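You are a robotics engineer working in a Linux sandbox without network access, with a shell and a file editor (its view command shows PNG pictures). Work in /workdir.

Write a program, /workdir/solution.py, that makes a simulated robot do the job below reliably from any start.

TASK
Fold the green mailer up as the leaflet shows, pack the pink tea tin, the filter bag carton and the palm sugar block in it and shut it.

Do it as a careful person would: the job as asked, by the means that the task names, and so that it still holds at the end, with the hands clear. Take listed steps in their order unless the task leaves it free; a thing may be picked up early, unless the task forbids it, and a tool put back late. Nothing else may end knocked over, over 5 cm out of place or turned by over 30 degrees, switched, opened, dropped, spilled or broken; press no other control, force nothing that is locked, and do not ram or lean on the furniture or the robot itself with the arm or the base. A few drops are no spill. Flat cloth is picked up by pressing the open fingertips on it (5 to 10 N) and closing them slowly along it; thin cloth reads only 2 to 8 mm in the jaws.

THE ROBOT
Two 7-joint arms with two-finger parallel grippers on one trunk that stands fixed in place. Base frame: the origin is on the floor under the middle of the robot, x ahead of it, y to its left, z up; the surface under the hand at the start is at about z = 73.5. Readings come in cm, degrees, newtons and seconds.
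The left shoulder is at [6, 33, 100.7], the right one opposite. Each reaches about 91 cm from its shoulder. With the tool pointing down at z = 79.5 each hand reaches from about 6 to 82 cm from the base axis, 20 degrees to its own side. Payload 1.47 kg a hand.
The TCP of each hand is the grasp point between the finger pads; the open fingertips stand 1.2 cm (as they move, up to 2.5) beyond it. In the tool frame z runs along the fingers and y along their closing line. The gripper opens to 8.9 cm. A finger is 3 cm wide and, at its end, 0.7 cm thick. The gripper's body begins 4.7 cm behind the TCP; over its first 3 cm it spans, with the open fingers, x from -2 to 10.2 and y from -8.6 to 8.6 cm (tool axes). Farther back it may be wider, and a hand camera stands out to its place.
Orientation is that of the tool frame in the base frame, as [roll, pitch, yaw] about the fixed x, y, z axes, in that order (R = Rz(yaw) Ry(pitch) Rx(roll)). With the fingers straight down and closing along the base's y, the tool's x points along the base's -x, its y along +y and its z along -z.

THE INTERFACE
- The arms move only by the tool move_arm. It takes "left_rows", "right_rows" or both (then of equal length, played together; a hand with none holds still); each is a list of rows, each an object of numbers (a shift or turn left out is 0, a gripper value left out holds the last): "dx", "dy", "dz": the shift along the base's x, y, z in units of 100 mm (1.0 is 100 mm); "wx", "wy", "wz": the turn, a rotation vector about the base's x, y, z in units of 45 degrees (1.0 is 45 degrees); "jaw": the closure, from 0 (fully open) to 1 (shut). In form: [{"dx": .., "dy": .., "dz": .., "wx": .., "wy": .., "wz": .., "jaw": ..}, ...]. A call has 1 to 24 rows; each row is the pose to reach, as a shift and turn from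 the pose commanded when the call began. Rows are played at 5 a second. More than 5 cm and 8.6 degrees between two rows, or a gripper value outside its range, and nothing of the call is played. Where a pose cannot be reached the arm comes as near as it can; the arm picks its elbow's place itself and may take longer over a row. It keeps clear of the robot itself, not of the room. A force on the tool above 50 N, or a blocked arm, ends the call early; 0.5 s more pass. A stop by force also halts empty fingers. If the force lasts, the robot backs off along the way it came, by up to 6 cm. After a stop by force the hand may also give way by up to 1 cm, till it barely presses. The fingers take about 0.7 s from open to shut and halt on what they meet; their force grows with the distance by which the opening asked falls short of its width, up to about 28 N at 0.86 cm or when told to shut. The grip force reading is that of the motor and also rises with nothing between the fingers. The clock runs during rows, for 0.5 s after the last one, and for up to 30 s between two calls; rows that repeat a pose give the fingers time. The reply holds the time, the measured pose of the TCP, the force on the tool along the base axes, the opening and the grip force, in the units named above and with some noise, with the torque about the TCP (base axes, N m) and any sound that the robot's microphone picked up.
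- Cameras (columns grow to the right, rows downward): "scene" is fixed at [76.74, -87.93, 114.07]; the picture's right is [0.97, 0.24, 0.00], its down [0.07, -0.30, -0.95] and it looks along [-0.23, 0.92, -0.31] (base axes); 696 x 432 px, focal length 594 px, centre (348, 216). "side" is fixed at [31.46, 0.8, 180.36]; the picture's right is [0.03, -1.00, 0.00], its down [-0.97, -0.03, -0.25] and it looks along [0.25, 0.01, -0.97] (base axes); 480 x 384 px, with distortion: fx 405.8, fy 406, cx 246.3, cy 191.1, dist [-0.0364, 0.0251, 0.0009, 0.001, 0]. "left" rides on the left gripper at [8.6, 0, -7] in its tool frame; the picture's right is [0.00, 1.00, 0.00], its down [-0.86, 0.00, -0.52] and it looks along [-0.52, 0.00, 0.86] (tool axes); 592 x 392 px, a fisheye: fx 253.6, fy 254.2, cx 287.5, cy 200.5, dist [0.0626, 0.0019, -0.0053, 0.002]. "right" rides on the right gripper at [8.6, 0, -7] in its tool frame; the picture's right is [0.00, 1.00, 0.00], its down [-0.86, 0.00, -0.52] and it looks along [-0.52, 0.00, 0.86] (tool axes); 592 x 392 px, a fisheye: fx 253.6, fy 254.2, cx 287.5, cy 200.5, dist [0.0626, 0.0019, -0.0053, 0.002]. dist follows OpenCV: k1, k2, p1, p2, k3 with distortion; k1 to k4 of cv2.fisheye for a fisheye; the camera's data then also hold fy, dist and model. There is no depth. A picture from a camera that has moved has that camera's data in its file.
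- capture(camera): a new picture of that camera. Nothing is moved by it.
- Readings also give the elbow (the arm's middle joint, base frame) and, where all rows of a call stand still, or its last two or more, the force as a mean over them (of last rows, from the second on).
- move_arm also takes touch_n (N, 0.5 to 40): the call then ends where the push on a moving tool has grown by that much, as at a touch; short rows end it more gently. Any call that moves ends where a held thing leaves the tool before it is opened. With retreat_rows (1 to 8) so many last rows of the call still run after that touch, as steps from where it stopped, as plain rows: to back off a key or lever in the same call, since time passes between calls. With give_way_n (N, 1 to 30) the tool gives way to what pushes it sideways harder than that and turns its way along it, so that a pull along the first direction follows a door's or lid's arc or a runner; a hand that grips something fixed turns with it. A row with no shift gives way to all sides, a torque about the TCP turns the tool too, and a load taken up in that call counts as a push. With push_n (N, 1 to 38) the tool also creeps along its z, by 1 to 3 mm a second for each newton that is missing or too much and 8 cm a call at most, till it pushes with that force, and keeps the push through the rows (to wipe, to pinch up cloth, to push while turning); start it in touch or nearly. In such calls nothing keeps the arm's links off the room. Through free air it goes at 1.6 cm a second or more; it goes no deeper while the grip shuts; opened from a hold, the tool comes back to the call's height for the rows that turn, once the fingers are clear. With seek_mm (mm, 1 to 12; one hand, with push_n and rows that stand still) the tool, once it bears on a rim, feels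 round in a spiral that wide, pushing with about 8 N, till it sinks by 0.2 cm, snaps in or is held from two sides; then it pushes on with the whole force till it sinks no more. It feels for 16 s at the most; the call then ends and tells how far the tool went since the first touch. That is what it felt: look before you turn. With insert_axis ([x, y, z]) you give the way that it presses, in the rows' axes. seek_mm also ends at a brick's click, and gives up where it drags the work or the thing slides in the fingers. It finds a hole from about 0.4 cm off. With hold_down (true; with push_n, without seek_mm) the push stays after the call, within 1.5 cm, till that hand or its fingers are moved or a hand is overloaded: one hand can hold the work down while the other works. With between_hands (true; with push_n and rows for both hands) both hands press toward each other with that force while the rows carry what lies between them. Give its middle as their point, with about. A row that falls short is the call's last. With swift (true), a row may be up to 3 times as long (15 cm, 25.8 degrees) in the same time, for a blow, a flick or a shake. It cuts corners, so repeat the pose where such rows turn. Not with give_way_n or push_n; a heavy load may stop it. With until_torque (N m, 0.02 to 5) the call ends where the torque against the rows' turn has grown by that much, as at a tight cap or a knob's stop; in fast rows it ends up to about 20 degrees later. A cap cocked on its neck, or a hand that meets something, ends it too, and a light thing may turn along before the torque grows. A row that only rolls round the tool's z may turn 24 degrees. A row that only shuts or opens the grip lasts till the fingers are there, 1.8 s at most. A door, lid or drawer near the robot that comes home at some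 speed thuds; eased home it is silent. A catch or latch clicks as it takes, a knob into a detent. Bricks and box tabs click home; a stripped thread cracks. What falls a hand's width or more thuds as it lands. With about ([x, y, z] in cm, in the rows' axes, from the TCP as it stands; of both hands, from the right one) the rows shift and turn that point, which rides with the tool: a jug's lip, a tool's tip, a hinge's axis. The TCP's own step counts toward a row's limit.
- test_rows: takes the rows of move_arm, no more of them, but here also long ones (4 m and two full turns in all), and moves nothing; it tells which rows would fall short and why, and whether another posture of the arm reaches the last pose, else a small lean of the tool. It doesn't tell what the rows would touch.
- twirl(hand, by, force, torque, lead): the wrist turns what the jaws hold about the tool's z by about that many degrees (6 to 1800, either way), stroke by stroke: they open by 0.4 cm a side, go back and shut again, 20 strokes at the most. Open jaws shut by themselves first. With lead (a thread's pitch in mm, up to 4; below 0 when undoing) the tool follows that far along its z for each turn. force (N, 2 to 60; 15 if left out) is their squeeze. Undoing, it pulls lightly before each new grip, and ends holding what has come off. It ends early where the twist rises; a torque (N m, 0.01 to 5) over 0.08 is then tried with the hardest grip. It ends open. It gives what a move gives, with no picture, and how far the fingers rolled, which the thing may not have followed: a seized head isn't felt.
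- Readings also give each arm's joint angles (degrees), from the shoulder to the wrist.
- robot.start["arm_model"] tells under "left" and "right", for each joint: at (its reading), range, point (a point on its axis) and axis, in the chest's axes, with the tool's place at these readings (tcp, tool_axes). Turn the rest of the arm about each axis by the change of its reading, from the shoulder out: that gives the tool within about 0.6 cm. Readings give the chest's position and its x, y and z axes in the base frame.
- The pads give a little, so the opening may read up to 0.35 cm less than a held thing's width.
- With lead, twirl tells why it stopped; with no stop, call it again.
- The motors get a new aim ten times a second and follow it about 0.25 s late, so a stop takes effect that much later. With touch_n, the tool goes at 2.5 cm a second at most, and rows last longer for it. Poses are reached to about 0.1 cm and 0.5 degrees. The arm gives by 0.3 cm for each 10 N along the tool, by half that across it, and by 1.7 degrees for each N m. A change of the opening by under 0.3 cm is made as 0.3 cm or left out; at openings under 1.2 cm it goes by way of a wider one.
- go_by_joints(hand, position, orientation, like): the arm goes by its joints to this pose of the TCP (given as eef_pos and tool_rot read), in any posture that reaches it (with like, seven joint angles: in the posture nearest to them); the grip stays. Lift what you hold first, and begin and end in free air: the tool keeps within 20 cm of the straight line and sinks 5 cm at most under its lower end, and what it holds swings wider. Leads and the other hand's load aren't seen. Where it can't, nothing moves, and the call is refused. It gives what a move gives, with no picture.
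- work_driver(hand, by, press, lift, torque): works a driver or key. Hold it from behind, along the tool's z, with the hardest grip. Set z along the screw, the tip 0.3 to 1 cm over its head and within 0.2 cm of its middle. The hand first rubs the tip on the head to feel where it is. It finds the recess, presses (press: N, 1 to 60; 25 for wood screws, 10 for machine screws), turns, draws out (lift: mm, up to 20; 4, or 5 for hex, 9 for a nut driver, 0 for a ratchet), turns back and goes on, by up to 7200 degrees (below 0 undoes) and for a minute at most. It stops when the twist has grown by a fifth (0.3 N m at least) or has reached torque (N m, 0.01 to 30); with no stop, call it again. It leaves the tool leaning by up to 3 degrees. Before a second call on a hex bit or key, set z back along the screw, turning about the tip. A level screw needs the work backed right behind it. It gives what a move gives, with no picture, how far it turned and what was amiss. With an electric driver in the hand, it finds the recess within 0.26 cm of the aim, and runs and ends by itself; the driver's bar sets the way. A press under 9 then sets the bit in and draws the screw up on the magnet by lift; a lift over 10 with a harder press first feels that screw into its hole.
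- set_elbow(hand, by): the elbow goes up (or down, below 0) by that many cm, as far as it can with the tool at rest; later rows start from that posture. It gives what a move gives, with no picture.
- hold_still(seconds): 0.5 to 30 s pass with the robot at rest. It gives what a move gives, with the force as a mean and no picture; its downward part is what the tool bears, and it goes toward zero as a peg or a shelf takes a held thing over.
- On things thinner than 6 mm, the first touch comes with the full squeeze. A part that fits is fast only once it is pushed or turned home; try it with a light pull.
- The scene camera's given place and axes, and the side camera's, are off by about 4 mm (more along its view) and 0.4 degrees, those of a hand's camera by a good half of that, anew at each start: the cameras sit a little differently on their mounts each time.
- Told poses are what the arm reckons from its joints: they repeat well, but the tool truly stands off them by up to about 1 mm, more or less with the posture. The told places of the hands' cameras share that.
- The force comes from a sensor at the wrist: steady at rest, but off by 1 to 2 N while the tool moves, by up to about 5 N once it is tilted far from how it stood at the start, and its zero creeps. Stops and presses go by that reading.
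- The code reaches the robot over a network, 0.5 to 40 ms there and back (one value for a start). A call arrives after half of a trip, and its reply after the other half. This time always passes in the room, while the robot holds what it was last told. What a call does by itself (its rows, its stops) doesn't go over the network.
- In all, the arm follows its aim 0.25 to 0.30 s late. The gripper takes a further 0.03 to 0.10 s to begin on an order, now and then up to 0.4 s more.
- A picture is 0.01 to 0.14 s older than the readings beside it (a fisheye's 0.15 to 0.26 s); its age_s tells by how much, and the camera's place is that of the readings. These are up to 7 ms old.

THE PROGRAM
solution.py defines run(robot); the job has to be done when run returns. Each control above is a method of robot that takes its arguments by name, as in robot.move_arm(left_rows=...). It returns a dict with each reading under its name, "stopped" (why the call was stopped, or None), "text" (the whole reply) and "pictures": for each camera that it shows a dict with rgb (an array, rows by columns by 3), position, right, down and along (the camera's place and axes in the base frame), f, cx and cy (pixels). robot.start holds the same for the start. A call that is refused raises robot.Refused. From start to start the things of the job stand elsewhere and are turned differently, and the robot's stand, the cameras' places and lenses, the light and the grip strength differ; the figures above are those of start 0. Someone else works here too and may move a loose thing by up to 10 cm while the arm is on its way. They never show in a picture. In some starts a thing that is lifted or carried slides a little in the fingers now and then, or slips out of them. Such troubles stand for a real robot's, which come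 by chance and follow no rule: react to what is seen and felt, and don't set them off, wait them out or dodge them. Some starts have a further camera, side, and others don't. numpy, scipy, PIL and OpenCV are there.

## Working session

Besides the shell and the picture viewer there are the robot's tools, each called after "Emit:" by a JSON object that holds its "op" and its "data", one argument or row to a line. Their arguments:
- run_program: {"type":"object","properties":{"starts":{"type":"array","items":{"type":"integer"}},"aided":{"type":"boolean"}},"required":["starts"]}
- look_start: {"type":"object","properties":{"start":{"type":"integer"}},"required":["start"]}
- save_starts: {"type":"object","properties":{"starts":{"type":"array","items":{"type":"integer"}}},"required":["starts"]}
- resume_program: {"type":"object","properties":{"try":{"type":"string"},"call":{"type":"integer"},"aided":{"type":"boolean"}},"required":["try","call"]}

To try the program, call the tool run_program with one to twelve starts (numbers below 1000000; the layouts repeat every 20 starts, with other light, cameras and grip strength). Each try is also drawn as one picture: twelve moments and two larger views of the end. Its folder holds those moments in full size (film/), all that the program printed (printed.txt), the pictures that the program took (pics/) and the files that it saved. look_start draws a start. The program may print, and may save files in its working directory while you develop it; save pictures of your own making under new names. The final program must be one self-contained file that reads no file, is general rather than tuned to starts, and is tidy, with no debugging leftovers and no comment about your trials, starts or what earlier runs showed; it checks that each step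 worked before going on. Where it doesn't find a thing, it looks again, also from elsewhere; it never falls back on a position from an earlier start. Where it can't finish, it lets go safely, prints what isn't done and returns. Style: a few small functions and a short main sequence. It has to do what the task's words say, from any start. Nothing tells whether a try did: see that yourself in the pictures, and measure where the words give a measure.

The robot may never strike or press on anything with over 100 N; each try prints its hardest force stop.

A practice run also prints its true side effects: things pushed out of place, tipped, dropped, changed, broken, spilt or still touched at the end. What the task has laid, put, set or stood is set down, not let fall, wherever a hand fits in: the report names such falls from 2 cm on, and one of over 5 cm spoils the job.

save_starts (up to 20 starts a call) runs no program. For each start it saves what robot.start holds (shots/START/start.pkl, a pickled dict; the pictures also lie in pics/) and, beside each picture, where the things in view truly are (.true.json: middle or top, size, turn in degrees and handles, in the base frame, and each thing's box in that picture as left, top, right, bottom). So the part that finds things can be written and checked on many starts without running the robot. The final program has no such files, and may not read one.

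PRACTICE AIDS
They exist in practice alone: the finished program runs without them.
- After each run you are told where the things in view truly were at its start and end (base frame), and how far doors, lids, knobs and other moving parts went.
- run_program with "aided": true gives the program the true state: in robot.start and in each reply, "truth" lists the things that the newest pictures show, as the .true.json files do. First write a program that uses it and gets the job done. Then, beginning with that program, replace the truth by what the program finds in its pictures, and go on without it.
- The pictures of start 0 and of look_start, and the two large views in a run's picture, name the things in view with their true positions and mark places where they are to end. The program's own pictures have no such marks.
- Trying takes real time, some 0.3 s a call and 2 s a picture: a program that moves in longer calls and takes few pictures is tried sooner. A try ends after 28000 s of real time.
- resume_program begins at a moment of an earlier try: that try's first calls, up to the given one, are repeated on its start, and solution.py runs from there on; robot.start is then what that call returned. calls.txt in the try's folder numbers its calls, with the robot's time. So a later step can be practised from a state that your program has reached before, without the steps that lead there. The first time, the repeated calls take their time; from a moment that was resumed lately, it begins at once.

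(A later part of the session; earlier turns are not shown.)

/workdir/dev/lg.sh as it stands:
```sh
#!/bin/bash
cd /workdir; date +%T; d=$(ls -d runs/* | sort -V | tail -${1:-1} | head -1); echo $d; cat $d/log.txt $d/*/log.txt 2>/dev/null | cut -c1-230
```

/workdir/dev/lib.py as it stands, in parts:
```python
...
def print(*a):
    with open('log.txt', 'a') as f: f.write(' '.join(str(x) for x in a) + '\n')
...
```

Emit:
{"op": "run_program", "data": {
  "starts": [5],
  "aided": true
}}

```text
start 5: the program crashed; ended at 0 s after 1 calls; force stops 0; side effects: none; picture: runs/016_start5/film.png
truly, at the start (base frame, cm): green mailer middle [47.3, 8.8, 73.6], turned -111.0 degrees; pink tea tin middle [69.1, -17.5, 75.4], turned 171.0 degrees; green mailer inside top [47.7, 8.6, 73.8], turned -111.0 degrees; filter bag carton middle [67.1, -26.3, 75.3], turned 162.0 degrees; palm sugar block middle [65.2, -35.0, 75.3], turned 170.0 degrees; green mailer front wall middle [38.9, 12.0, 73.6], turned to 0.0 degrees (shut 90.0, open 0.0); green mailer back wall middle [55.8, 5.5, 73.6], turned to -0.0 degrees (shut 90.0, open 0.0); green mailer right outer wall middle [42.8, -2.9, 73.6], turned to -0.0 degrees (shut 90.0, open 0.0); green mailer right front ear middle [34.8, 1.1, 73.6], turned to -0.0 degrees (shut 90.0, open 0.0); green mailer left outer wall middle [51.8, 20.4, 73.6], turned to -0.0 degrees (shut 90.0, open 0.0); green mailer left front ear middle [43.1, 22.8, 73.6], turned to -0.0 degrees (shut 90.0, open 0.0); green mailer right back ear middle [51.5, -5.3, 73.6], turned to 0.0 degrees (shut 90.0, open 0.0); green mailer right wall top middle [41.6, -6.2, 73.6], turned to 0.0 degrees (shut 90.0, open 0.0); green mailer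 left back ear middle [59.8, 16.4, 73.6], turned to 0.0 degrees (shut 90.0, open 0.0); green mailer left wall top middle [53.0, 23.7, 73.6], turned to 0.0 degrees (shut 90.0, open 0.0); green mailer right inner wall middle [40.4, -9.4, 73.6], turned to 0.0 degrees (shut 90.0, open 0.0)
truly, at the end (base frame, cm): green mailer middle [47.3, 8.8, 73.6], turned -111.0 degrees; pink tea tin middle [69.1, -17.5, 75.4], turned 171.0 degrees; green mailer inside top [47.7, 8.6, 73.8], turned -111.0 degrees; filter bag carton middle [67.1, -26.3, 75.3], turned 162.0 degrees; palm sugar block middle [65.2, -35.0, 75.3], turned 170.0 degrees; green mailer front wall middle [38.9, 12.0, 73.6], turned to 0.0 degrees (shut 90.0, open 0.0); green mailer back wall middle [55.8, 5.5, 73.6], turned to -0.0 degrees (shut 90.0, open 0.0); green mailer right outer wall middle [42.8, -2.9, 73.6], turned to -0.0 degrees (shut 90.0, open 0.0); green mailer right front ear middle [34.8, 1.1, 73.6], turned to -0.0 degrees (shut 90.0, open 0.0); green mailer left outer wall middle [51.8, 20.4, 73.6], turned to -0.0 degrees (shut 90.0, open 0.0); green mailer left front ear middle [43.1, 22.8, 73.6], turned to -0.0 degrees (shut 90.0, open 0.0); green mailer right back ear middle [51.5, -5.3, 73.6], turned to 0.0 degrees (shut 90.0, open 0.0); green mailer right wall top middle [41.6, -6.2, 73.6], turned to 0.0 degrees (shut 90.0, open 0.0); green mailer left back ear middle [59.8, 16.4, 73.6], turned to 0.0 degrees (shut 90.0, open 0.0); green mailer left wall top middle [53.0, 23.7, 73.6], turned to 0.0 degrees (shut 90.0, open 0.0); green mailer right inner wall middle [40.4, -9.4, 73.6], turned to 0.0 degrees (shut 90.0, open 0.0)
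truly, parts that move: green mailer front wall turns from 90 (shut) to 0 (open) degrees: 0 at the start, 0 to 0 on the way, 0 at the end; green mailer back wall turns from 90 (shut) to 0 (open) degrees: -0 at the start, -0 to -0 on the way, -0 at the end; green mailer right outer wall turns from 90 (shut) to 0 (open) degrees: -0 at the start, -0 to -0 on the way, -0 at the end; green mailer right front ear turns from 90 (shut) to 0 (open) degrees: -0 at the start, -0 to -0 on the way, -0 at the end; green mailer left outer wall turns from 90 (shut) to 0 (open) degrees: -0 at the start, -0 to -0 on the way, -0 at the end; green mailer left front ear turns from 90 (shut) to 0 (open) degrees: -0 at the start, -0 to -0 on the way, -0 at the end; green mailer right back ear turns from 90 (shut) to 0 (open) degrees: 0 at the start, 0 to 0 on the way, 0 at the end; green mailer right wall top turns from 90 (shut) to 0 (open) degrees: 0 at the start, 0 to 0 on the way, 0 at the end
Traceback (most recent call last):
  File "solution.py", line 176, in run
    b.joints('right', [8, -3, 25], tool(10, 30))
    ~~~~~~~~^^^^^^^^^^^^^^^^^^^^^^^^^^^^^^^^^^^^
  File "solution.py", line 120, in joints
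    s.call('go_by_joints', hand=h, position=p.tolist(), orientation=R.as_euler('xyz', degrees=True).tolist(), **kw)
    ~~~~~~^^^^^^^^^^^^^^^^^^^^^^^^^^^^^^^^^^^^^^^^^^^^^^^^^^^^^^^^^^^^^^^^^^^^^^^^^^^^^^^^^^^^^^^^^^^^^^^^^^^^^^^^^
  File "solution.py", line 67, in call
    s.last = {**s.last, 'stopped': None, **getattr(s.r, name)(**kw)}; s.note(); s.n += 1
                                           ~~~~~~~~~~~~~~~~~~^^^^^^
Refused: it found no way there; nothing moved
```

```bash
cd /workdir; dev/lg.sh
```

```text
14:48:48
runs/016_start5
```

```bash
cd /workdir && cat dev/lib.py && cat dev/e6.py && cat dev/mk.sh dev/lg.sh && ls runs dev
```

```text
import numpy as np, cv2, time
from scipy.spatial.transform import Rotation as Rot
HANDS = ('left', 'right')
def print(*a):
    with open('log.txt', 'a') as f: f.write(' '.join(str(x) for x in a) + '\n')
def unit(v):
    v = np.asarray(v, float)
    return v / np.linalg.norm(v)
def frame(z, x):
    z = unit(z); x = np.asarray(x, float); x = unit(x - z * (x @ z))
    return Rot.from_matrix(np.column_stack([x, np.cross(z, x), z]))
def sd(a): return np.sin(np.radians(a))
def cd(a): return np.cos(np.radians(a))
def tip_reach(jaw):
    a = 0.85 * jaw
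    return 1.2 + 3.5465 * np.sin(a) + 4.2039 * (np.cos(a) - 1)
def jaw_for(w):
    js = np.linspace(0, 1, 101); a = 0.85 * js
    op = 2 * (3.5 + 3.5465 * np.cos(a) - 4.2039 * np.sin(a) - 2.6)
    return float(np.interp(-w, -op, js))
class Arm:
    """Kinematics of one arm in the base frame."""
    def __init__(s, start, h):
        m = start['arm_model'][h]; C = np.array(start['chest axes']).T; c = np.array(start['chest position'])
        s.at = np.radians(m['at']); s.lim = np.radians(m['range'])
        s.pt = np.array(m['point']) @ C.T + c; s.ax = np.array(m['axis']) @ C.T
        s.ax /= np.linalg.norm(s.ax, axis=1)[:, None]
        s.tcp = C @ m['tcp'] + c; s.R = Rot.from_matrix(C @ np.array(m['tool_axes']).T).as_matrix()
    def fk(s, q):
        R = np.eye(3); t = np.zeros(3); pts = []; axs = []
        for p, a, d in zip(s.pt, s.ax, q - s.at):
            pts.append(R @ p + t); axs.append(R @ a)
            J = cv2.Rodrigues(a * d)[0]; t = t + R @ (p - J @ p); R = R @ J
        return R @ s.tcp + t, R @ s.R, np.array(pts), np.array(axs)
    def ik(s, p, R, q, rest=None, n=60):
        q = np.array(q, float); Rm = R.as_matrix()
        for i in range(n):
            t, M, pts, axs = s.fk(q)
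            e = np.r_[(p - t) / 30, cv2.Rodrigues(Rm @ M.T)[0].ravel()]
            J = np.vstack([np.cross(axs, t - pts).T / 30, axs.T])
            P = J.T @ np.linalg.inv(J @ J.T + 1e-4 * np.eye(6))
            dq = P @ e
            if rest is not None and i < n - 15: dq += 0.3 * (np.eye(7) - P @ J) @ ((rest - q) * [0, 0, 1, 0, 0, 0, 0])
            elif np.abs(e).max() < 1e-4: break
            q = np.clip(q + dq * min(1, 0.4 / max(np.abs(dq).max(), 1e-9)), s.lim[:, 0], s.lim[:, 1])
        return q, np.linalg.norm(e)
    def posture(s, p, R):
        """Elbow-up joint angles (degrees) for a pose, and how far they miss it."""
        sg = s.ax[0, 2]; al = np.arctan2(*(p - s.pt[0])[1::-1]); x = R.apply([1, 0, 0])
        j7 = (-sg * (np.arctan2(x[1], x[0]) - al) + np.pi) % (2 * np.pi) - np.pi
        q0 = np.array([sg * al, 0.3, 0, 1.7, 0, 1.3, j7])
        q, e = s.ik(p, R, q0, q0)
        return np.degrees(q), e
class Bot:
    """Poses are (tip point, rotation, jaw) in the box frame."""
    def __init__(s, robot):
        s.r = robot; s.last = robot.start; s.T = {}; s.note()
        s.cmd = {h: s.pose(h) for h in HANDS}
        s.jaw = {h: jaw_for(s.last[h + '_opening']) for h in HANDS}
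        s.o = np.zeros(3); s.Q = Rot.identity(); s.n = 0
        s.arm = {h: Arm(robot.start, h) for h in HANDS} if 'arm_model' in robot.start else None
    def note(s):
        s.fresh = set()
        for t in s.last.get('truth') or []:
            k = t['name'].replace('green mailer ', ''); s.T[k] = t; s.fresh.add(k)
    def call(s, name, **kw):
        s.last = {**s.last, 'stopped': None, **getattr(s.r, name)(**kw)}; s.note(); s.n += 1
        for l in s.last['text'].split('\n'):
            if not l.startswith(('left_', 'right_', 'time', 'chest', 'taken', 'stops so far')) and 'joints allow' not in l: print('   !', s.n, l.replace('the force on the tool changed by as much as was asked','touch').replace('; the commanded pose now lies on the row\'s line, as far along as the tool got','')[:230])
        return s.last
    def pose(s, h):
        return np.array(s.last[h + '_eef_pos'], float), Rot.from_euler('xyz', s.last[h + '_tool_rot'], degrees=True)
    def box_from_truth(s):
        m = s.T['green mailer']; s.o = np.array([*m['centre'][:2], 73.5]); s.Q = Rot.from_euler('z', m['yaw'], degrees=True)
    def world(s, tip, R, jaw):
        R = s.Q * R
        return s.o + s.Q.apply(tip) - R.apply([0, 0, tip_reach(jaw)]), R
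    def local(s, h, cmd=False):
        p, R = s.cmd[h] if cmd else s.pose(h)
        return s.Q.inv().apply(p + R.apply([0, 0, tip_reach(s.jaw[h])]) - s.o), s.Q.inv() * R, s.jaw[h]
    def force(s, h): return s.Q.inv().apply(s.last[h + '_force'])
    def move(s, step=4.0, turn=8.0, left=None, right=None, **kw):
        paths = {h: p for h, p in (('left', left), ('right', right)) if p is not None}
        for h, p in paths.items():
            cur = s.local(h, True); full = [cur]
            for w in p:
                w = tuple(w) + (None,) * (3 - len(w))
                full.append((np.array(w[0], float) if w[0] is not None else full[-1][0], w[1] if w[1] is not None else full[-1][1], w[2] if w[2] is not None else full[-1][2]))
            paths[h] = full
        N = max(len(p) for p in paths.values()); rows = {h: [] for h in paths}
        for i in range(1, N):
            seg = {h: (p[min(i - 1, len(p) - 1)], p[min(i, len(p) - 1)]) for h, p in paths.items()}
            n = 1
            for a, b in seg.values():
                ang = np.degrees((b[1] * a[1].inv()).magnitude())
                n = max(n, np.ceil(np.linalg.norm(b[0] - a[0]) / step - 1e-6), np.ceil(ang / turn - 1e-6), np.ceil(abs(b[2] - a[2]) / 0.25 - 1e-6))
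            for h, (a, b) in seg.items():
                rv = (b[1] * a[1].inv()).as_rotvec()
                for k in np.arange(1, n + 1) / n:
                    j = a[2] + (b[2] - a[2]) * k
                    rows[h].append((*s.world(a[0] + (b[0] - a[0]) * k, Rot.from_rotvec(rv * k) * a[1], j), j))
        M = len(next(iter(rows.values()))); size = int(np.ceil(M / np.ceil(M / 22)))
        for i in range(0, M, size):
            args = {}
            for h in rows:
                pa, Ra = s.cmd[h]; out = []
                for q, Q, j in rows[h][i:i + size]:
                    d = (q - pa) / 10; w = np.degrees((Q * Ra.inv()).as_rotvec()) / 45
                    out.append({k: float(v) for k, v in dict(dx=d[0], dy=d[1], dz=d[2], wx=w[0], wy=w[1], wz=w[2], jaw=np.clip(j, 0, 1)).items()})
                args[h + '_rows'] = out; s.cmd[h] = (q, Q); s.jaw[h] = j
            s.call('move_arm', **args, **kw)
            if s.last['stopped'] or 'out of reach' in s.last['text'] or 'push_n' in kw or 'give_way_n' in kw:
                for h in rows: s.cmd[h] = s.pose(h)
                if s.last['stopped']: return False
        return True
    def joints(s, h, tip, R, like=None):
        p, R = s.world(np.array(tip, float), R, s.jaw[h])
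        if like is None: like = s.arm[h].posture(p, R)[0]
        kw = dict(like=[float(x) for x in like]) if like is not None else {}
        s.call('go_by_joints', hand=h, position=p.tolist(), orientation=R.as_euler('xyz', degrees=True).tolist(), **kw)
        s.cmd[h] = s.pose(h)
    def hold(s, h, n=12):
        s.move(**{h: [(None,)] * 3}, push_n=n, hold_down=True, insert_axis=[0, 0, -1])
    def sync(s):
        for h in HANDS: s.cmd[h] = s.pose(h)
    def unhold(s, h, up=2.5):
        s.cmd[h] = s.pose(h); s.move(**{h: [(s.local(h)[0] + [0, 0, up],)]}); s.cmd[h] = s.pose(h)
    def wait(s, t=0.5): s.call('hold_still', seconds=t)
    def snap(s, *cams):
        for c in cams: s.call('capture', camera=c)
    def show(s, tag='', hands=HANDS):
        ab = lambda k: ''.join(w[0] for w in k.split()).upper() if ' ' in k else k
        ang = ' '.join(f"{ab(k)}={t['now']:.1f}" for k, t in sorted(s.T.items()) if 'now' in t and k in s.fresh and abs(t['now']) > 0.4)
        m = s.T.get('green mailer'); box = ''
        if m and 'green mailer' in s.fresh:
            q = s.Q.inv().apply(np.array(m['centre']) - s.o); box = f"box {q[0]:.1f},{q[1]:.1f},{q[2]:.1f} y{(m['yaw'] - s.Q.as_euler('xyz', degrees=True)[2] + 180) % 360 - 180:.0f} t{m['tilt']}"
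        f = lambda v, n=2: ','.join(f'{x:.{n}f}' for x in v)
        hs = ' '.join(f"{h[0].upper()}[{f(s.local(h)[0])}] F[{f(s.force(h), 1)}]" for h in hands)
        print(f"#{s.n} {s.last['time']:.0f}s {tag}: {hs} | {box} | {ang}")
def tool(az, tilt=0, lean=None):
    """Fingers down, camera side toward azimuth az; the wrist leans by tilt toward azimuth lean."""
    lean = az if lean is None else lean
    return Rot.from_rotvec(np.radians(tilt) * np.array([-sd(lean), cd(lean), 0])) * frame([0, 0, -1], [cd(az), sd(az), 0])
def cam_pose(pos, along, down):
    """Tip point and rotation (open fingers) that put a hand camera at pos."""
    a = unit(along); d = np.array(down, float); d = unit(d - a * (d @ a)); r = np.cross(d, a)
    Ct = np.array([[0, 1, 0], [-0.8557, 0, -0.5175], [-0.5175, 0, 0.8557]]).T
    R = Rot.from_matrix(np.column_stack([r, d, a]) @ np.linalg.inv(Ct))
    return np.array(pos) - R.apply([8.6, 0, -7 - 1.2]), R
UP = np.array([0, 0, 1.])
def az_of(e): return np.degrees(np.arctan2(e[1], e[0]))
def edge_lift(b, h, hinge, e, L, pre, to, log=False):
    hinge = np.array([*hinge, 0.]); e = np.array([*e, 0.]); R = tool(az_of(e))
    a = hinge + e * (L + 2.4)
    b.move(**{h: [(a + UP * 4, R, 1), (a + UP * 0.6,)]}); b.cmd[h] = b.pose(h)
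    b.move(**{h: [(a - UP * 0.6, R)]}, step=0.2, touch_n=2)
    p = b.local(h)[0] + UP * 0.1
    b.move(**{h: [(p,), (p - e * 0.05,)]}); b.move(**{h: [(p - e * 1.8,)]}, step=0.15, touch_n=2.5); b.show('edge', [h])
    p = b.local(h)[0]
    b.move(**{h: [(p - e * pre + UP * 0.05,)]}, step=0.3); b.show('pre', [h])
    path = [(p - e * (pre + L * (1 - cd(t))) + UP * (0.15 + L * sd(min(t, 35))),) for t in np.arange(2.5, to + 0.1, 2.5)]
    if log:
        for i in range(0, len(path), 2): b.move(**{h: path[i:i + 2]}); b.show('arc', [h])
    else: b.move(**{h: path}); b.show('arc', [h])
def fold_path(hinge, e, L, t0, t1, r2=None, kmax=25):
    hinge = np.array([*hinge, 0.15]); e = np.array([*e, 0.]); path = []; r2 = r2 or L - 1.8
    for t in np.linspace(t0, t1, int(abs(t1 - t0) / 8) + 2):
        k = np.clip((t - 30) / 2, 0, kmax); R = tool(az_of(e), k)
        pt = lambda r: hinge + e * (r * cd(t) + 0.15 * sd(t)) + UP * (r * sd(t) - 0.15 * cd(t))
        if t <= 90 + k: c = pt(L); d = min(L - r2, (c[2] - 0.3 - 3 * sd(k)) / cd(k)); c = c + R.apply([1.5, 0, max(d, 0)])
        else: c = pt(r2) + R.apply([1.5, 0, 0])
        path.append((c, R))
    return path
def run(robot):
    b = Bot(robot); b.box_from_truth()
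    b.joints('right', [8, -3, 25], tool(10, 30))
    b.move(left=[([-17, -8.3, 20], tool(180), 1)], right=[([-5, -8.5, 6], None, 1)])
    b.snap('scene', 'side')
    b.move(right=[([-4.5, -8.5, 1.2],)])
    b.hold('right', 22); b.show('press')
    edge_lift(b, 'left', [-9, -8.3], [-1, 0], 5.25, 0.7, 45, True)
    out = [-16.2, -8.3, 0.4]
    b.move(left=[(out,)], step=1); b.show('free')
    if b.T['left front ear']['now'] < 3: return
    for a in (70, 90, 110, 130, 150, 165):
        b.box_from_truth(); b.cmd['left'] = b.pose('left')
        path = fold_path([-9, -8.3], [-1, 0], 5.25, 10, a)
        b.move(left=path, step=1); b.wait(); b.show(f'fold {a}', ['left'])
        b.move(left=path[::-1] + [(out, tool(180))], step=2); b.show('free', ['left']); b.wait(3); b.show('3s', ['left'])
    b.wait(30); b.show('30s'); b.snap('scene', 'left', 'right')
#!/bin/bash
cd /workdir; cat dev/lib.py "$@" > solution.py; python3 -m py_compile solution.py; date +%T
#!/bin/bash
cd /workdir; date +%T; d=$(ls -d runs/* | sort -V | tail -${1:-1} | head -1); echo $d; cat $d/log.txt $d/*/log.txt 2>/dev/null | cut -c1-230
dev:
base.py
cam.py
e1.py
e2.py
e3.py
e4.py
e5.py
e6.py
grect.py
kin.py
lg.sh
lib.py
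mk.sh
mont.py
rect.py

runs:
002_start11
003_start0
004_start5
005_start5
006_start5
007_start5
008_start5
009_start5
010_start5
011_start5
012_start5
013_start11
014_start11
015_start5
016_start5
```

View /workdir/start0/pics/000_scene.png

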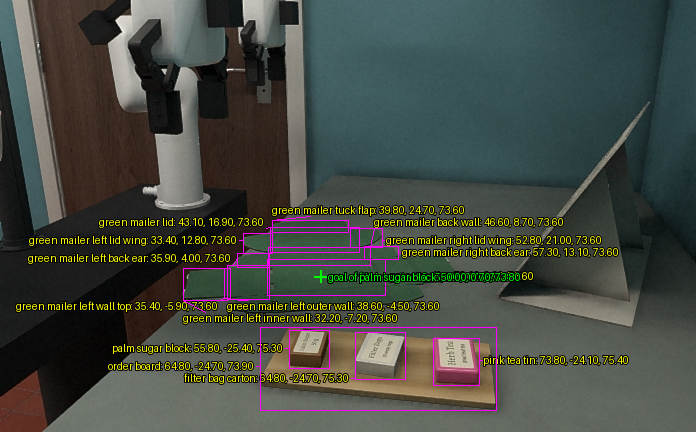

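View /workdir/start0/pics/000_side.png

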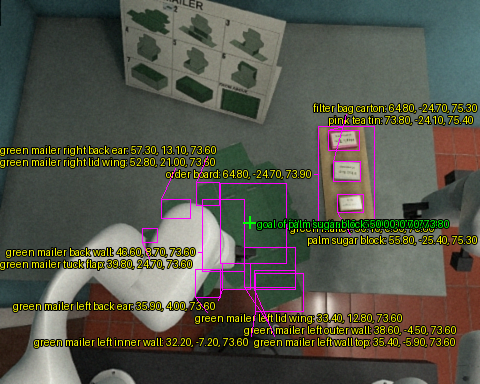

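```bash
cd /workdir && sed -i "s/b.joints('right', \[8, -3, 25\], tool(10, 30))/b.move(left=[([-22, -8.3, 28], None, 1)]); b.joints('right', [8, -3, 25], tool(90, 30, 20))/" dev/e6.py && dev/mk.sh dev/e6.py && cat shots/5/pics/*side*.true.json | head -c 1500
```

```text
14:49:46
{"time_s": 0.0, "things": [{"name": "green mailer", "centre": [47.3, 8.8, 73.6], "size": [18.6, 11.8, 0.3], "yaw": -111.0, "tilt": 0, "foot_top_z": [73.5, 73.8], "box": [257, 199, 307, 268]}, {"name": "pink tea tin", "centre": [69.1, -17.5, 75.4], "size": [7.5, 5.0, 2.0], "yaw": 171.0, "tilt": 0, "foot_top_z": [74.4, 76.4], "box": [157, 170, 187, 194]}, {"name": "green mailer inside", "top": [47.7, 8.6, 73.8], "size": [14.2, 9.1], "yaw": -111.0}, {"name": "filter bag carton", "centre": [67.1, -26.3, 75.3], "size": [7.0, 4.8, 1.8], "yaw": 162.0, "tilt": 0, "foot_top_z": [74.4, 76.2], "box": [154, 144, 180, 164]}, {"name": "palm sugar block", "centre": [65.2, -35.0, 75.3], "size": [6.0, 4.0, 1.8], "yaw": 170.0, "tilt": 0, "foot_top_z": [74.4, 76.2], "box": [150, 116, 174, 135]}, {"name": "green mailer front wall", "centre": [38.9, 12.0, 73.6], "moves": "turns", "axis": [0.36, 0.93, 0.0], "pivot": [41.8, 10.9, 73.6], "now": 0.0, "shut_open": [90.0, 0.0], "box": [301, 224, 330, 264]}, {"name": "green mailer back wall", "centre": [55.8, 5.5, 73.6], "moves": "turns", "axis": [-0.36, -0.93, 0.0], "pivot": [52.8, 6.7, 73.6], "now": -0.0, "shut_open": [90.0, 0.0], "box": [235, 203, 264, 269]}, {"name": "green mailer right outer wall", "centre": [42.8, -2.9, 73.6], "moves": "turns", "axis": [-0.93, 0.36, 0.0], "pivot": [44.0, 0.1, 73.6], "now": -0.0, "shut_open": [90.0, 0.0], "box": [255, 179, 289, 202]}, {"name": "green mailer right front ear", "centre": [34.8, 1.1, 73.6], "handles": 
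```

Emit:
{"op": "run_program", "data": {
  "starts": [5],
  "aided": true
}}

```text
start 5: the program crashed; ended at 14 s after 11 calls; force stops 0; side effects: mailer front is still touched; picture: runs/017_start5/film.png
truly, at the start (base frame, cm): green mailer middle [47.3, 8.8, 73.6], turned -111.0 degrees; pink tea tin middle [69.1, -17.5, 75.4], turned 171.0 degrees; green mailer inside top [47.7, 8.6, 73.8], turned -111.0 degrees; filter bag carton middle [67.1, -26.3, 75.3], turned 162.0 degrees; palm sugar block middle [65.2, -35.0, 75.3], turned 170.0 degrees; green mailer front wall middle [38.9, 12.0, 73.6], turned to 0.0 degrees (shut 90.0, open 0.0); green mailer back wall middle [55.8, 5.5, 73.6], turned to -0.0 degrees (shut 90.0, open 0.0); green mailer right outer wall middle [42.8, -2.9, 73.6], turned to -0.0 degrees (shut 90.0, open 0.0); green mailer right front ear middle [34.8, 1.1, 73.6], turned to -0.0 degrees (shut 90.0, open 0.0); green mailer left outer wall middle [51.8, 20.4, 73.6], turned to -0.0 degrees (shut 90.0, open 0.0); green mailer left front ear middle [43.1, 22.8, 73.6], turned to -0.0 degrees (shut 90.0, open 0.0); green mailer right back ear middle [51.5, -5.3, 73.6], turned to 0.0 degrees (shut 90.0, open 0.0); green mailer right wall top middle [41.6, -6.2, 73.6], turned to 0.0 degrees (shut 90.0, open 0.0); green mailer left back ear middle [59.8, 16.4, 73.6], turned to 0.0 degrees (shut 90.0, open 0.0); green mailer left wall top middle [53.0, 23.7, 73.6], turned to 0.0 degrees (shut 90.0, open 0.0); green mailer right inner wall middle [40.4, -9.4, 73.6], turned to 0.0 degrees (shut 90.0, open 0.0)
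truly, at the end (base frame, cm): green mailer middle [47.5, 9.0, 73.7], turned -111.0 degrees; pink tea tin middle [69.1, -17.5, 75.4], turned 171.0 degrees; green mailer inside top [47.9, 8.9, 73.8], turned -111.0 degrees; filter bag carton middle [67.1, -26.3, 75.3], turned 162.0 degrees; palm sugar block middle [65.2, -35.0, 75.3], turned 170.0 degrees; green mailer front wall middle [39.1, 12.2, 73.6], turned to 0.0 degrees (shut 90.0, open 0.0); green mailer left front ear middle [43.4, 23.0, 73.7], turned to 0.1 degrees (shut 90.0, open 0.0); green mailer left outer wall middle [52.0, 20.7, 73.7], turned to 0.0 degrees (shut 90.0, open 0.0); green mailer right front ear middle [35.0, 1.4, 73.7], turned to 0.0 degrees (shut 90.0, open 0.0); green mailer left wall top middle [53.3, 23.9, 73.7], turned to -0.0 degrees (shut 90.0, open 0.0); green mailer back wall middle [56.0, 5.7, 73.7], turned to -0.1 degrees (shut 90.0, open 0.0); green mailer right outer wall middle [43.0, -2.7, 73.7], turned to 0.2 degrees (shut 90.0, open 0.0); green mailer left inner wall middle [54.5, 27.1, 73.7], turned to -0.0 degrees (shut 90.0, open 0.0); green mailer left back ear middle [60.0, 16.6, 73.7], turned to 0.0 degrees (shut 90.0, open 0.0); green mailer right wall top middle [41.8, -5.9, 73.7], turned to -0.0 degrees (shut 90.0, open 0.0); green mailer right back ear middle [51.6, -5.1, 73.7], turned to 0.0 degrees (shut 90.0, open 0.0)
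truly, parts that move: green mailer front wall turns from 90 (shut) to 0 (open) degrees: 0 at the start, 0 to 0 on the way, 0 at the end; green mailer back wall turns from 90 (shut) to 0 (open) degrees: -0 at the start, -0.1 to -0 on the way, -0.1 at the end; green mailer right outer wall turns from 90 (shut) to 0 (open) degrees: -0 at the start, -0 to 0.2 on the way, 0.2 at the end; green mailer right front ear turns from 90 (shut) to 0 (open) degrees: -0 at the start, -0 to -0 on the way, 0 at the end; green mailer left outer wall turns from 90 (shut) to 0 (open) degrees: -0 at the start, -0 to -0 on the way, 0 at the end; green mailer left front ear turns from 90 (shut) to 0 (open) degrees: -0 at the start, -0 to 0.1 on the way, 0.1 at the end; green mailer right back ear turns from 90 (shut) to 0 (open) degrees: 0 at the start, 0 to 0 on the way, 0 at the end; green mailer right wall top turns from 90 (shut) to 0 (open) degrees: 0 at the start, 0 to 0 on the way, -0 at the end
Traceback (most recent call last):
  File "solution.py", line 181, in run
    edge_lift(b, 'left', [-9, -8.3], [-1, 0], 5.25, 0.7, 45, True)
    ~~~~~~~~~^^^^^^^^^^^^^^^^^^^^^^^^^^^^^^^^^^^^^^^^^^^^^^^^^^^^^
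  File "solution.py", line 156, in edge_lift
    b.move(**{h: [(a - UP * 0.6, R)]}, step=0.2, touch_n=2)
    ~~~~~~^^^^^^^^^^^^^^^^^^^^^^^^^^^^^^^^^^^^^^^^^^^^^^^^^
  File "solution.py", line 111, in move
    s.call('move_arm', **args, **kw)
    ~~~~~~^^^^^^^^^^^^^^^^^^^^^^^^^^
  File "solution.py", line 67, in call
    s.last = {**s.last, 'stopped': None, **getattr(s.r, name)(**kw)}; s.note(); s.n += 1
                                           ~~~~~~~~~~~~~~~~~~^^^^^^
Refused: row 1 steps farther than a row can; nothing moved
```

```bash
cd /workdir && dev/lg.sh
```

```text
14:50:12
runs/017_start5
   ! 3 left hand out of reach, approached as far as the arm can: row 9 (row 9: joint 7 at its end (1 is at the shoulder); short by 0.7 cm and 8.0 degrees)
#7 11s press: L[-19.13,-8.34,23.42] F[-0.3,0.1,-0.2] R[-4.81,-8.40,0.64] F[3.9,-2.1,15.5] | box -0.3,0.1,0.2 y0 t0 | 
   ! 8 left hand out of reach, approached as far as the arm can: row 1 (row 1: joint 2, 7 at its end (1 is at the shoulder); short by 3.0 cm and 8.0 degrees)
   ! 9 left hand out of reach, approached as far as the arm can: row 2 (row 2: the arm would meet the robot's body; short by 0.3 cm and 1.0 degrees)
   ! 10 left hand out of reach, approached as far as the arm can: row 1 (row 1: joint 2, 7 at its end (1 is at the shoulder); short by 4.1 cm and 8.0 degrees)
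```

```bash
cd /workdir && python3 -c "
import pickle,numpy as np
s=pickle.load(open('shots/5/start.pkl','rb'))
np.set_printoptions(precision=2,suppress=True)
for h in ('left','right'):
    m=s['arm_model'][h]
    for k in m: print(h,k,np.array(m[k]).tolist())
"
sed -i "s/b.move(left=\[(\[-22, -8.3, 28\], None, 1)\]); /b.move(left=[([-22, -8.3, 28], None, 1)]); b.joints('left', [-20, -8.3, 25], tool(180)); /" dev/e6.py && dev/mk.sh dev/e6.py
```

```text
left at [27.97, -2.01, 3.3, 116.61, 0.18, 65.48, -148.68]
left range [[-175.0, 175.0], [-116.0, 118.0], [-175.0, 175.0], [-3.0, 181.0], [-175.0, 175.0], [-95.0, 178.0], [-175.0, 175.0]]
left point [[6.0, 33.0, 0.0], [6.0, 33.0, 0.0], [5.09, 33.48, 29.28], [9.58, 30.76, 29.47], [38.96, 12.93, 22.25], [38.96, 12.93, 22.25], [45.45, 9.0, 12.54]]
left axis [[0.0, 0.0, -1.0], [0.4691, 0.8832, 0.0], [0.031, -0.0164, -0.9994], [0.519, 0.8547, 0.002], [-0.7776, 0.4712, 0.4163], [0.5179, 0.8554, -0.0008], [0.0016, 0.0, 1.0]]
left slides [False, False, False, False, False, False, False]
left tcp [45.42, 9.0, -2.44]
left tool_axes [[-1.0, -0.0022, 0.0016], [-0.0022, 1.0, 0.0], [-0.0016, 0.0, -1.0]]
right at [73.36, -45.66, -40.58, 124.94, -27.73, 92.48, -138.81]
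right range [[-175.0, 175.0], [-116.0, 118.0], [-175.0, 175.0], [-3.0, 181.0], [-175.0, 175.0], [-95.0, 178.0], [-175.0, 175.0]]
right point [[6.0, -33.0, 0.0], [6.0, -33.0, 0.0], [0.0, -53.08, 20.48], [4.07, -51.39, 23.33], [31.99, -31.82, 31.73], [31.99, -31.82, 31.73], [37.73, -26.81, 22.04]]
right axis [[0.0, 0.0, 1.0], [-0.9581, 0.2863, 0.0], [-0.2048, -0.6853, 0.6989], [-0.5976, 0.653, 0.4652], [0.7528, 0.6567, 0.0451], [-0.6574, 0.7535, 0.0005], [0.001, 0.0016, -1.0]]
right slides [False, False, False, False, False, False, False]
right tcp [37.74, -26.78, 7.06]
right tool_axes [[-1.0, 0.0015, -0.001], [0.0015, 1.0, 0.0016], [0.001, 0.0016, -1.0]]
14:50:26
```

Emit:
{"op": "run_program", "data": {
  "starts": [5],
  "aided": true
}}

```text
start 5: the program ran to its end; ended at 137 s after 51 calls; force stops 0; side effects: mailer front is still touched; picture: runs/018_start5/film.png
truly, at the start (base frame, cm): green mailer middle [47.3, 8.8, 73.6], turned -111.0 degrees; pink tea tin middle [69.1, -17.5, 75.4], turned 171.0 degrees; green mailer inside top [47.7, 8.6, 73.8], turned -111.0 degrees; filter bag carton middle [67.1, -26.3, 75.3], turned 162.0 degrees; palm sugar block middle [65.2, -35.0, 75.3], turned 170.0 degrees; green mailer front wall middle [38.9, 12.0, 73.6], turned to 0.0 degrees (shut 90.0, open 0.0); green mailer back wall middle [55.8, 5.5, 73.6], turned to -0.0 degrees (shut 90.0, open 0.0); green mailer right outer wall middle [42.8, -2.9, 73.6], turned to -0.0 degrees (shut 90.0, open 0.0); green mailer right front ear middle [34.8, 1.1, 73.6], turned to -0.0 degrees (shut 90.0, open 0.0); green mailer left outer wall middle [51.8, 20.4, 73.6], turned to -0.0 degrees (shut 90.0, open 0.0); green mailer left front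 ear middle [43.1, 22.8, 73.6], turned to -0.0 degrees (shut 90.0, open 0.0); green mailer right back ear middle [51.5, -5.3, 73.6], turned to 0.0 degrees (shut 90.0, open 0.0); green mailer right wall top middle [41.6, -6.2, 73.6], turned to 0.0 degrees (shut 90.0, open 0.0); green mailer left back ear middle [59.8, 16.4, 73.6], turned to 0.0 degrees (shut 90.0, open 0.0); green mailer left wall top middle [53.0, 23.7, 73.6], turned to 0.0 degrees (shut 90.0, open 0.0); green mailer right inner wall middle [40.4, -9.4, 73.6], turned to 0.0 degrees (shut 90.0, open 0.0)
truly, at the end (base frame, cm): green mailer middle [47.6, 8.6, 73.7], turned -111.0 degrees; pink tea tin middle [69.1, -17.5, 75.4], turned 171.0 degrees; green mailer inside top [48.0, 8.5, 73.8], turned -111.0 degrees; filter bag carton middle [67.1, -26.3, 75.3], turned 162.0 degrees; palm sugar block middle [65.2, -35.0, 75.3], turned 170.0 degrees; green mailer front wall middle [39.2, 11.9, 73.6], turned to 0.1 degrees (shut 90.0, open 0.0); green mailer left front ear middle [42.8, 20.6, 76.3], turned to 82.2 degrees (shut 90.0, open 0.0); green mailer left wall top middle [53.5, 23.5, 73.7], turned to -0.0 degrees (shut 90.0, open 0.0); green mailer left inner wall middle [54.7, 26.7, 73.7], turned to -0.0 degrees (shut 90.0, open 0.0); green mailer left outer wall middle [52.2, 20.3, 73.7], turned to 0.2 degrees (shut 90.0, open 0.0); green mailer right front ear middle [35.1, 1.1, 73.7], turned to 0.1 degrees (shut 90.0, open 0.0); green mailer back wall middle [56.1, 5.3, 73.7], turned to -0.2 degrees (shut 90.0, open 0.0); green mailer left back ear middle [60.2, 16.2, 73.7], turned to -0.0 degrees (shut 90.0, open 0.0); green mailer right outer wall middle [43.1, -3.0, 73.7], turned to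 0.1 degrees (shut 90.0, open 0.0); green mailer right wall top middle [41.8, -6.2, 73.7], turned to -0.1 degrees (shut 90.0, open 0.0); green mailer right back ear middle [51.7, -5.4, 73.7], turned to 0.1 degrees (shut 90.0, open 0.0)
truly, parts that move: green mailer front wall turns from 90 (shut) to 0 (open) degrees: 0 at the start, 0 to 0.2 on the way, 0.1 at the end; green mailer back wall turns from 90 (shut) to 0 (open) degrees: -0 at the start, -0.2 to -0 on the way, -0.2 at the end; green mailer right outer wall turns from 90 (shut) to 0 (open) degrees: -0 at the start, -0 to 0.2 on the way, 0.1 at the end; green mailer right front ear turns from 90 (shut) to 0 (open) degrees: -0 at the start, -0 to 0.1 on the way, 0.1 at the end; green mailer left outer wall turns from 90 (shut) to 0 (open) degrees: -0 at the start, -0 to 0.2 on the way, 0.2 at the end; green mailer left front ear turns from 90 (shut) to 0 (open) degrees: -0 at the start, -0 to 140.4 on the way, 82.2 at the end; green mailer right back ear turns from 90 (shut) to 0 (open) degrees: 0 at the start, 0 to 0.1 on the way, 0.1 at the end; green mailer right wall top turns from 90 (shut) to 0 (open) degrees: 0 at the start, -0.1 to 0 on the way, -0.1 at the end
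```

```bash
cd /workdir && dev/lg.sh
```

```text
14:52:02
runs/018_start5
#8 15s press: L[-17.02,-8.29,20.05] F[0.2,0.2,-0.2] R[-4.66,-8.47,0.60] F[6.2,-3.0,16.7] | box -0.1,0.1,0.2 y0 t0 | 
   ! 10 stopped in row 6 (left hand): touch
   ! 12 stopped in row 5 (left hand): touch
#12 23s edge: L[-16.25,-8.35,0.02] F[-1.3,0.4,-0.2] | box -0.2,0.2,0.2 y0 t0 | 
#13 24s pre: L[-16.24,-8.34,0.17] F[-12.8,-0.1,0.3] | box -0.2,0.2,0.2 y0 t0 | LFE=1.7
#14 25s arc: L[-16.18,-8.34,0.74] F[-10.7,-0.5,0.4] | box -0.2,0.2,0.2 y0 t0 | LFE=7.4
#15 26s arc: L[-16.10,-8.36,1.21] F[-12.1,-0.8,1.4] | box -0.2,0.2,0.2 y0 t0 | LFE=12.5
#16 27s arc: L[-15.97,-8.35,1.73] F[-11.6,-1.2,2.0] | box -0.2,0.2,0.2 y0 t0 | LFE=18.1
#17 28s arc: L[-15.84,-8.34,2.19] F[-10.8,-1.2,3.1] | box -0.2,0.2,0.2 y0 t0 | LFE=23.3
#18 29s arc: L[-15.62,-8.33,2.61] F[-10.5,-2.2,3.9] | box -0.2,0.2,0.2 y0 t0 | LFE=28.1
#19 30s arc: L[-15.36,-8.34,3.04] F[-9.6,-1.9,4.6] | box -0.2,0.2,0.2 y0 t0 | LFE=33.6
#20 30s arc: L[-15.08,-8.33,3.49] F[-8.8,-2.6,5.3] | box -0.2,0.2,0.2 y0 t0 | LFE=38.9
#21 31s arc: L[-14.95,-8.33,3.60] F[-11.0,-4.0,7.7] | box -0.2,0.2,0.2 y0 t0 | LFE=40.7
#22 32s arc: L[-14.86,-8.32,3.75] F[-13.9,-5.1,10.8] | box -0.2,0.2,0.2 y0 t0 | LFE=42.7
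#23 34s free: L[-16.22,-8.28,0.47] F[-2.2,0.4,0.4] R[-4.77,-8.39,0.60] F[9.4,-3.1,22.9] | box -0.2,0.2,0.2 y0 t0 | LFE=4.5
#25 37s fold 70: L[-13.10,-8.14,4.10] F[-19.4,-9.8,26.1] | box 0.5,0.2,0.2 y0 t0 | LFE=56.2
#26 40s free: L[-16.20,-8.33,0.31] F[0.3,0.1,-0.3] | box 0.5,0.2,0.2 y0 t0 | LFE=15.6
#27 43s 3s: L[-16.17,-8.34,0.33] F[0.1,-0.1,-0.1] | box 0.4,0.1,0.2 y0 t0 | LFE=15.6
#29 47s fold 90: L[-9.80,-8.25,3.16] F[-0.9,0.3,-0.3] | box 0.0,0.0,0.2 y0 t0 | LFE=102.3
#30 50s free: L[-16.21,-8.32,0.38] F[0.1,0.3,-0.4] | box 0.0,0.0,0.2 y0 t0 | LFE=53.3
#31 54s 3s: L[-16.19,-8.31,0.38] F[0.1,0.1,-0.3] | box -0.0,0.1,0.2 y0 t0 | LFE=53.2
#33 58s fold 110: L[-8.00,-8.27,2.93] F[-0.6,0.1,0.1] | box 0.0,0.0,0.2 y0 t0 | LFE=128.2
#34 62s free: L[-16.26,-8.32,0.44] F[0.0,-0.1,-0.3] | box 0.0,0.0,0.2 y0 t0 | LFE=67.8
#35 65s 3s: L[-16.24,-8.33,0.43] F[0.0,-0.1,-0.3] | box 0.0,0.0,0.2 y0 t0 | LFE=67.8
#37 70s fold 130: L[-8.26,-8.26,2.24] F[-0.5,0.2,0.2] | box -0.1,-0.0,0.2 y0 t0 | LFE=132.4
#38 75s free: L[-16.18,-8.26,0.34] F[0.1,0.1,-0.4] | box -0.1,-0.0,0.2 y0 t0 | LFE=73.9
#39 78s 3s: L[-16.20,-8.25,0.36] F[0.3,0.1,-0.4] | box -0.1,-0.0,0.2 y0 t0 | LFE=73.9
#41 84s fold 150: L[-7.86,-8.27,1.84] F[-6.6,-5.1,10.8] | box 0.0,0.0,0.2 y0 t0 | LFE=140.0
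#42 88s free: L[-16.21,-8.30,0.42] F[0.0,0.0,-0.3] | box 0.0,0.0,0.2 y0 t0 | LFE=79.5
#43 92s 3s: L[-16.19,-8.30,0.41] F[0.0,-0.1,-0.2] | box 0.0,0.0,0.2 y0 t0 | LFE=79.5
#45 98s fold 165: L[-7.87,-8.17,1.77] F[-12.2,-11.2,27.9] | box 0.0,0.0,0.2 y-1 t0 | LFE=140.4
#46 102s free: L[-16.17,-8.33,0.43] F[0.1,0.0,-0.2] | box 0.0,0.0,0.2 y-1 t0 | LFE=82.2
#47 106s 3s: L[-16.15,-8.33,0.43] F[0.1,-0.1,-0.2] | box 0.0,0.0,0.2 y-1 t0 | LFE=82.2
#48 136s 30s: L[-16.16,-8.33,0.43] F[0.2,-0.2,0.0] R[-5.05,-8.46,0.59] F[5.2,-0.4,22.6] | box 0.0,0.0,0.2 y0 t0 | LFE=82.2
```

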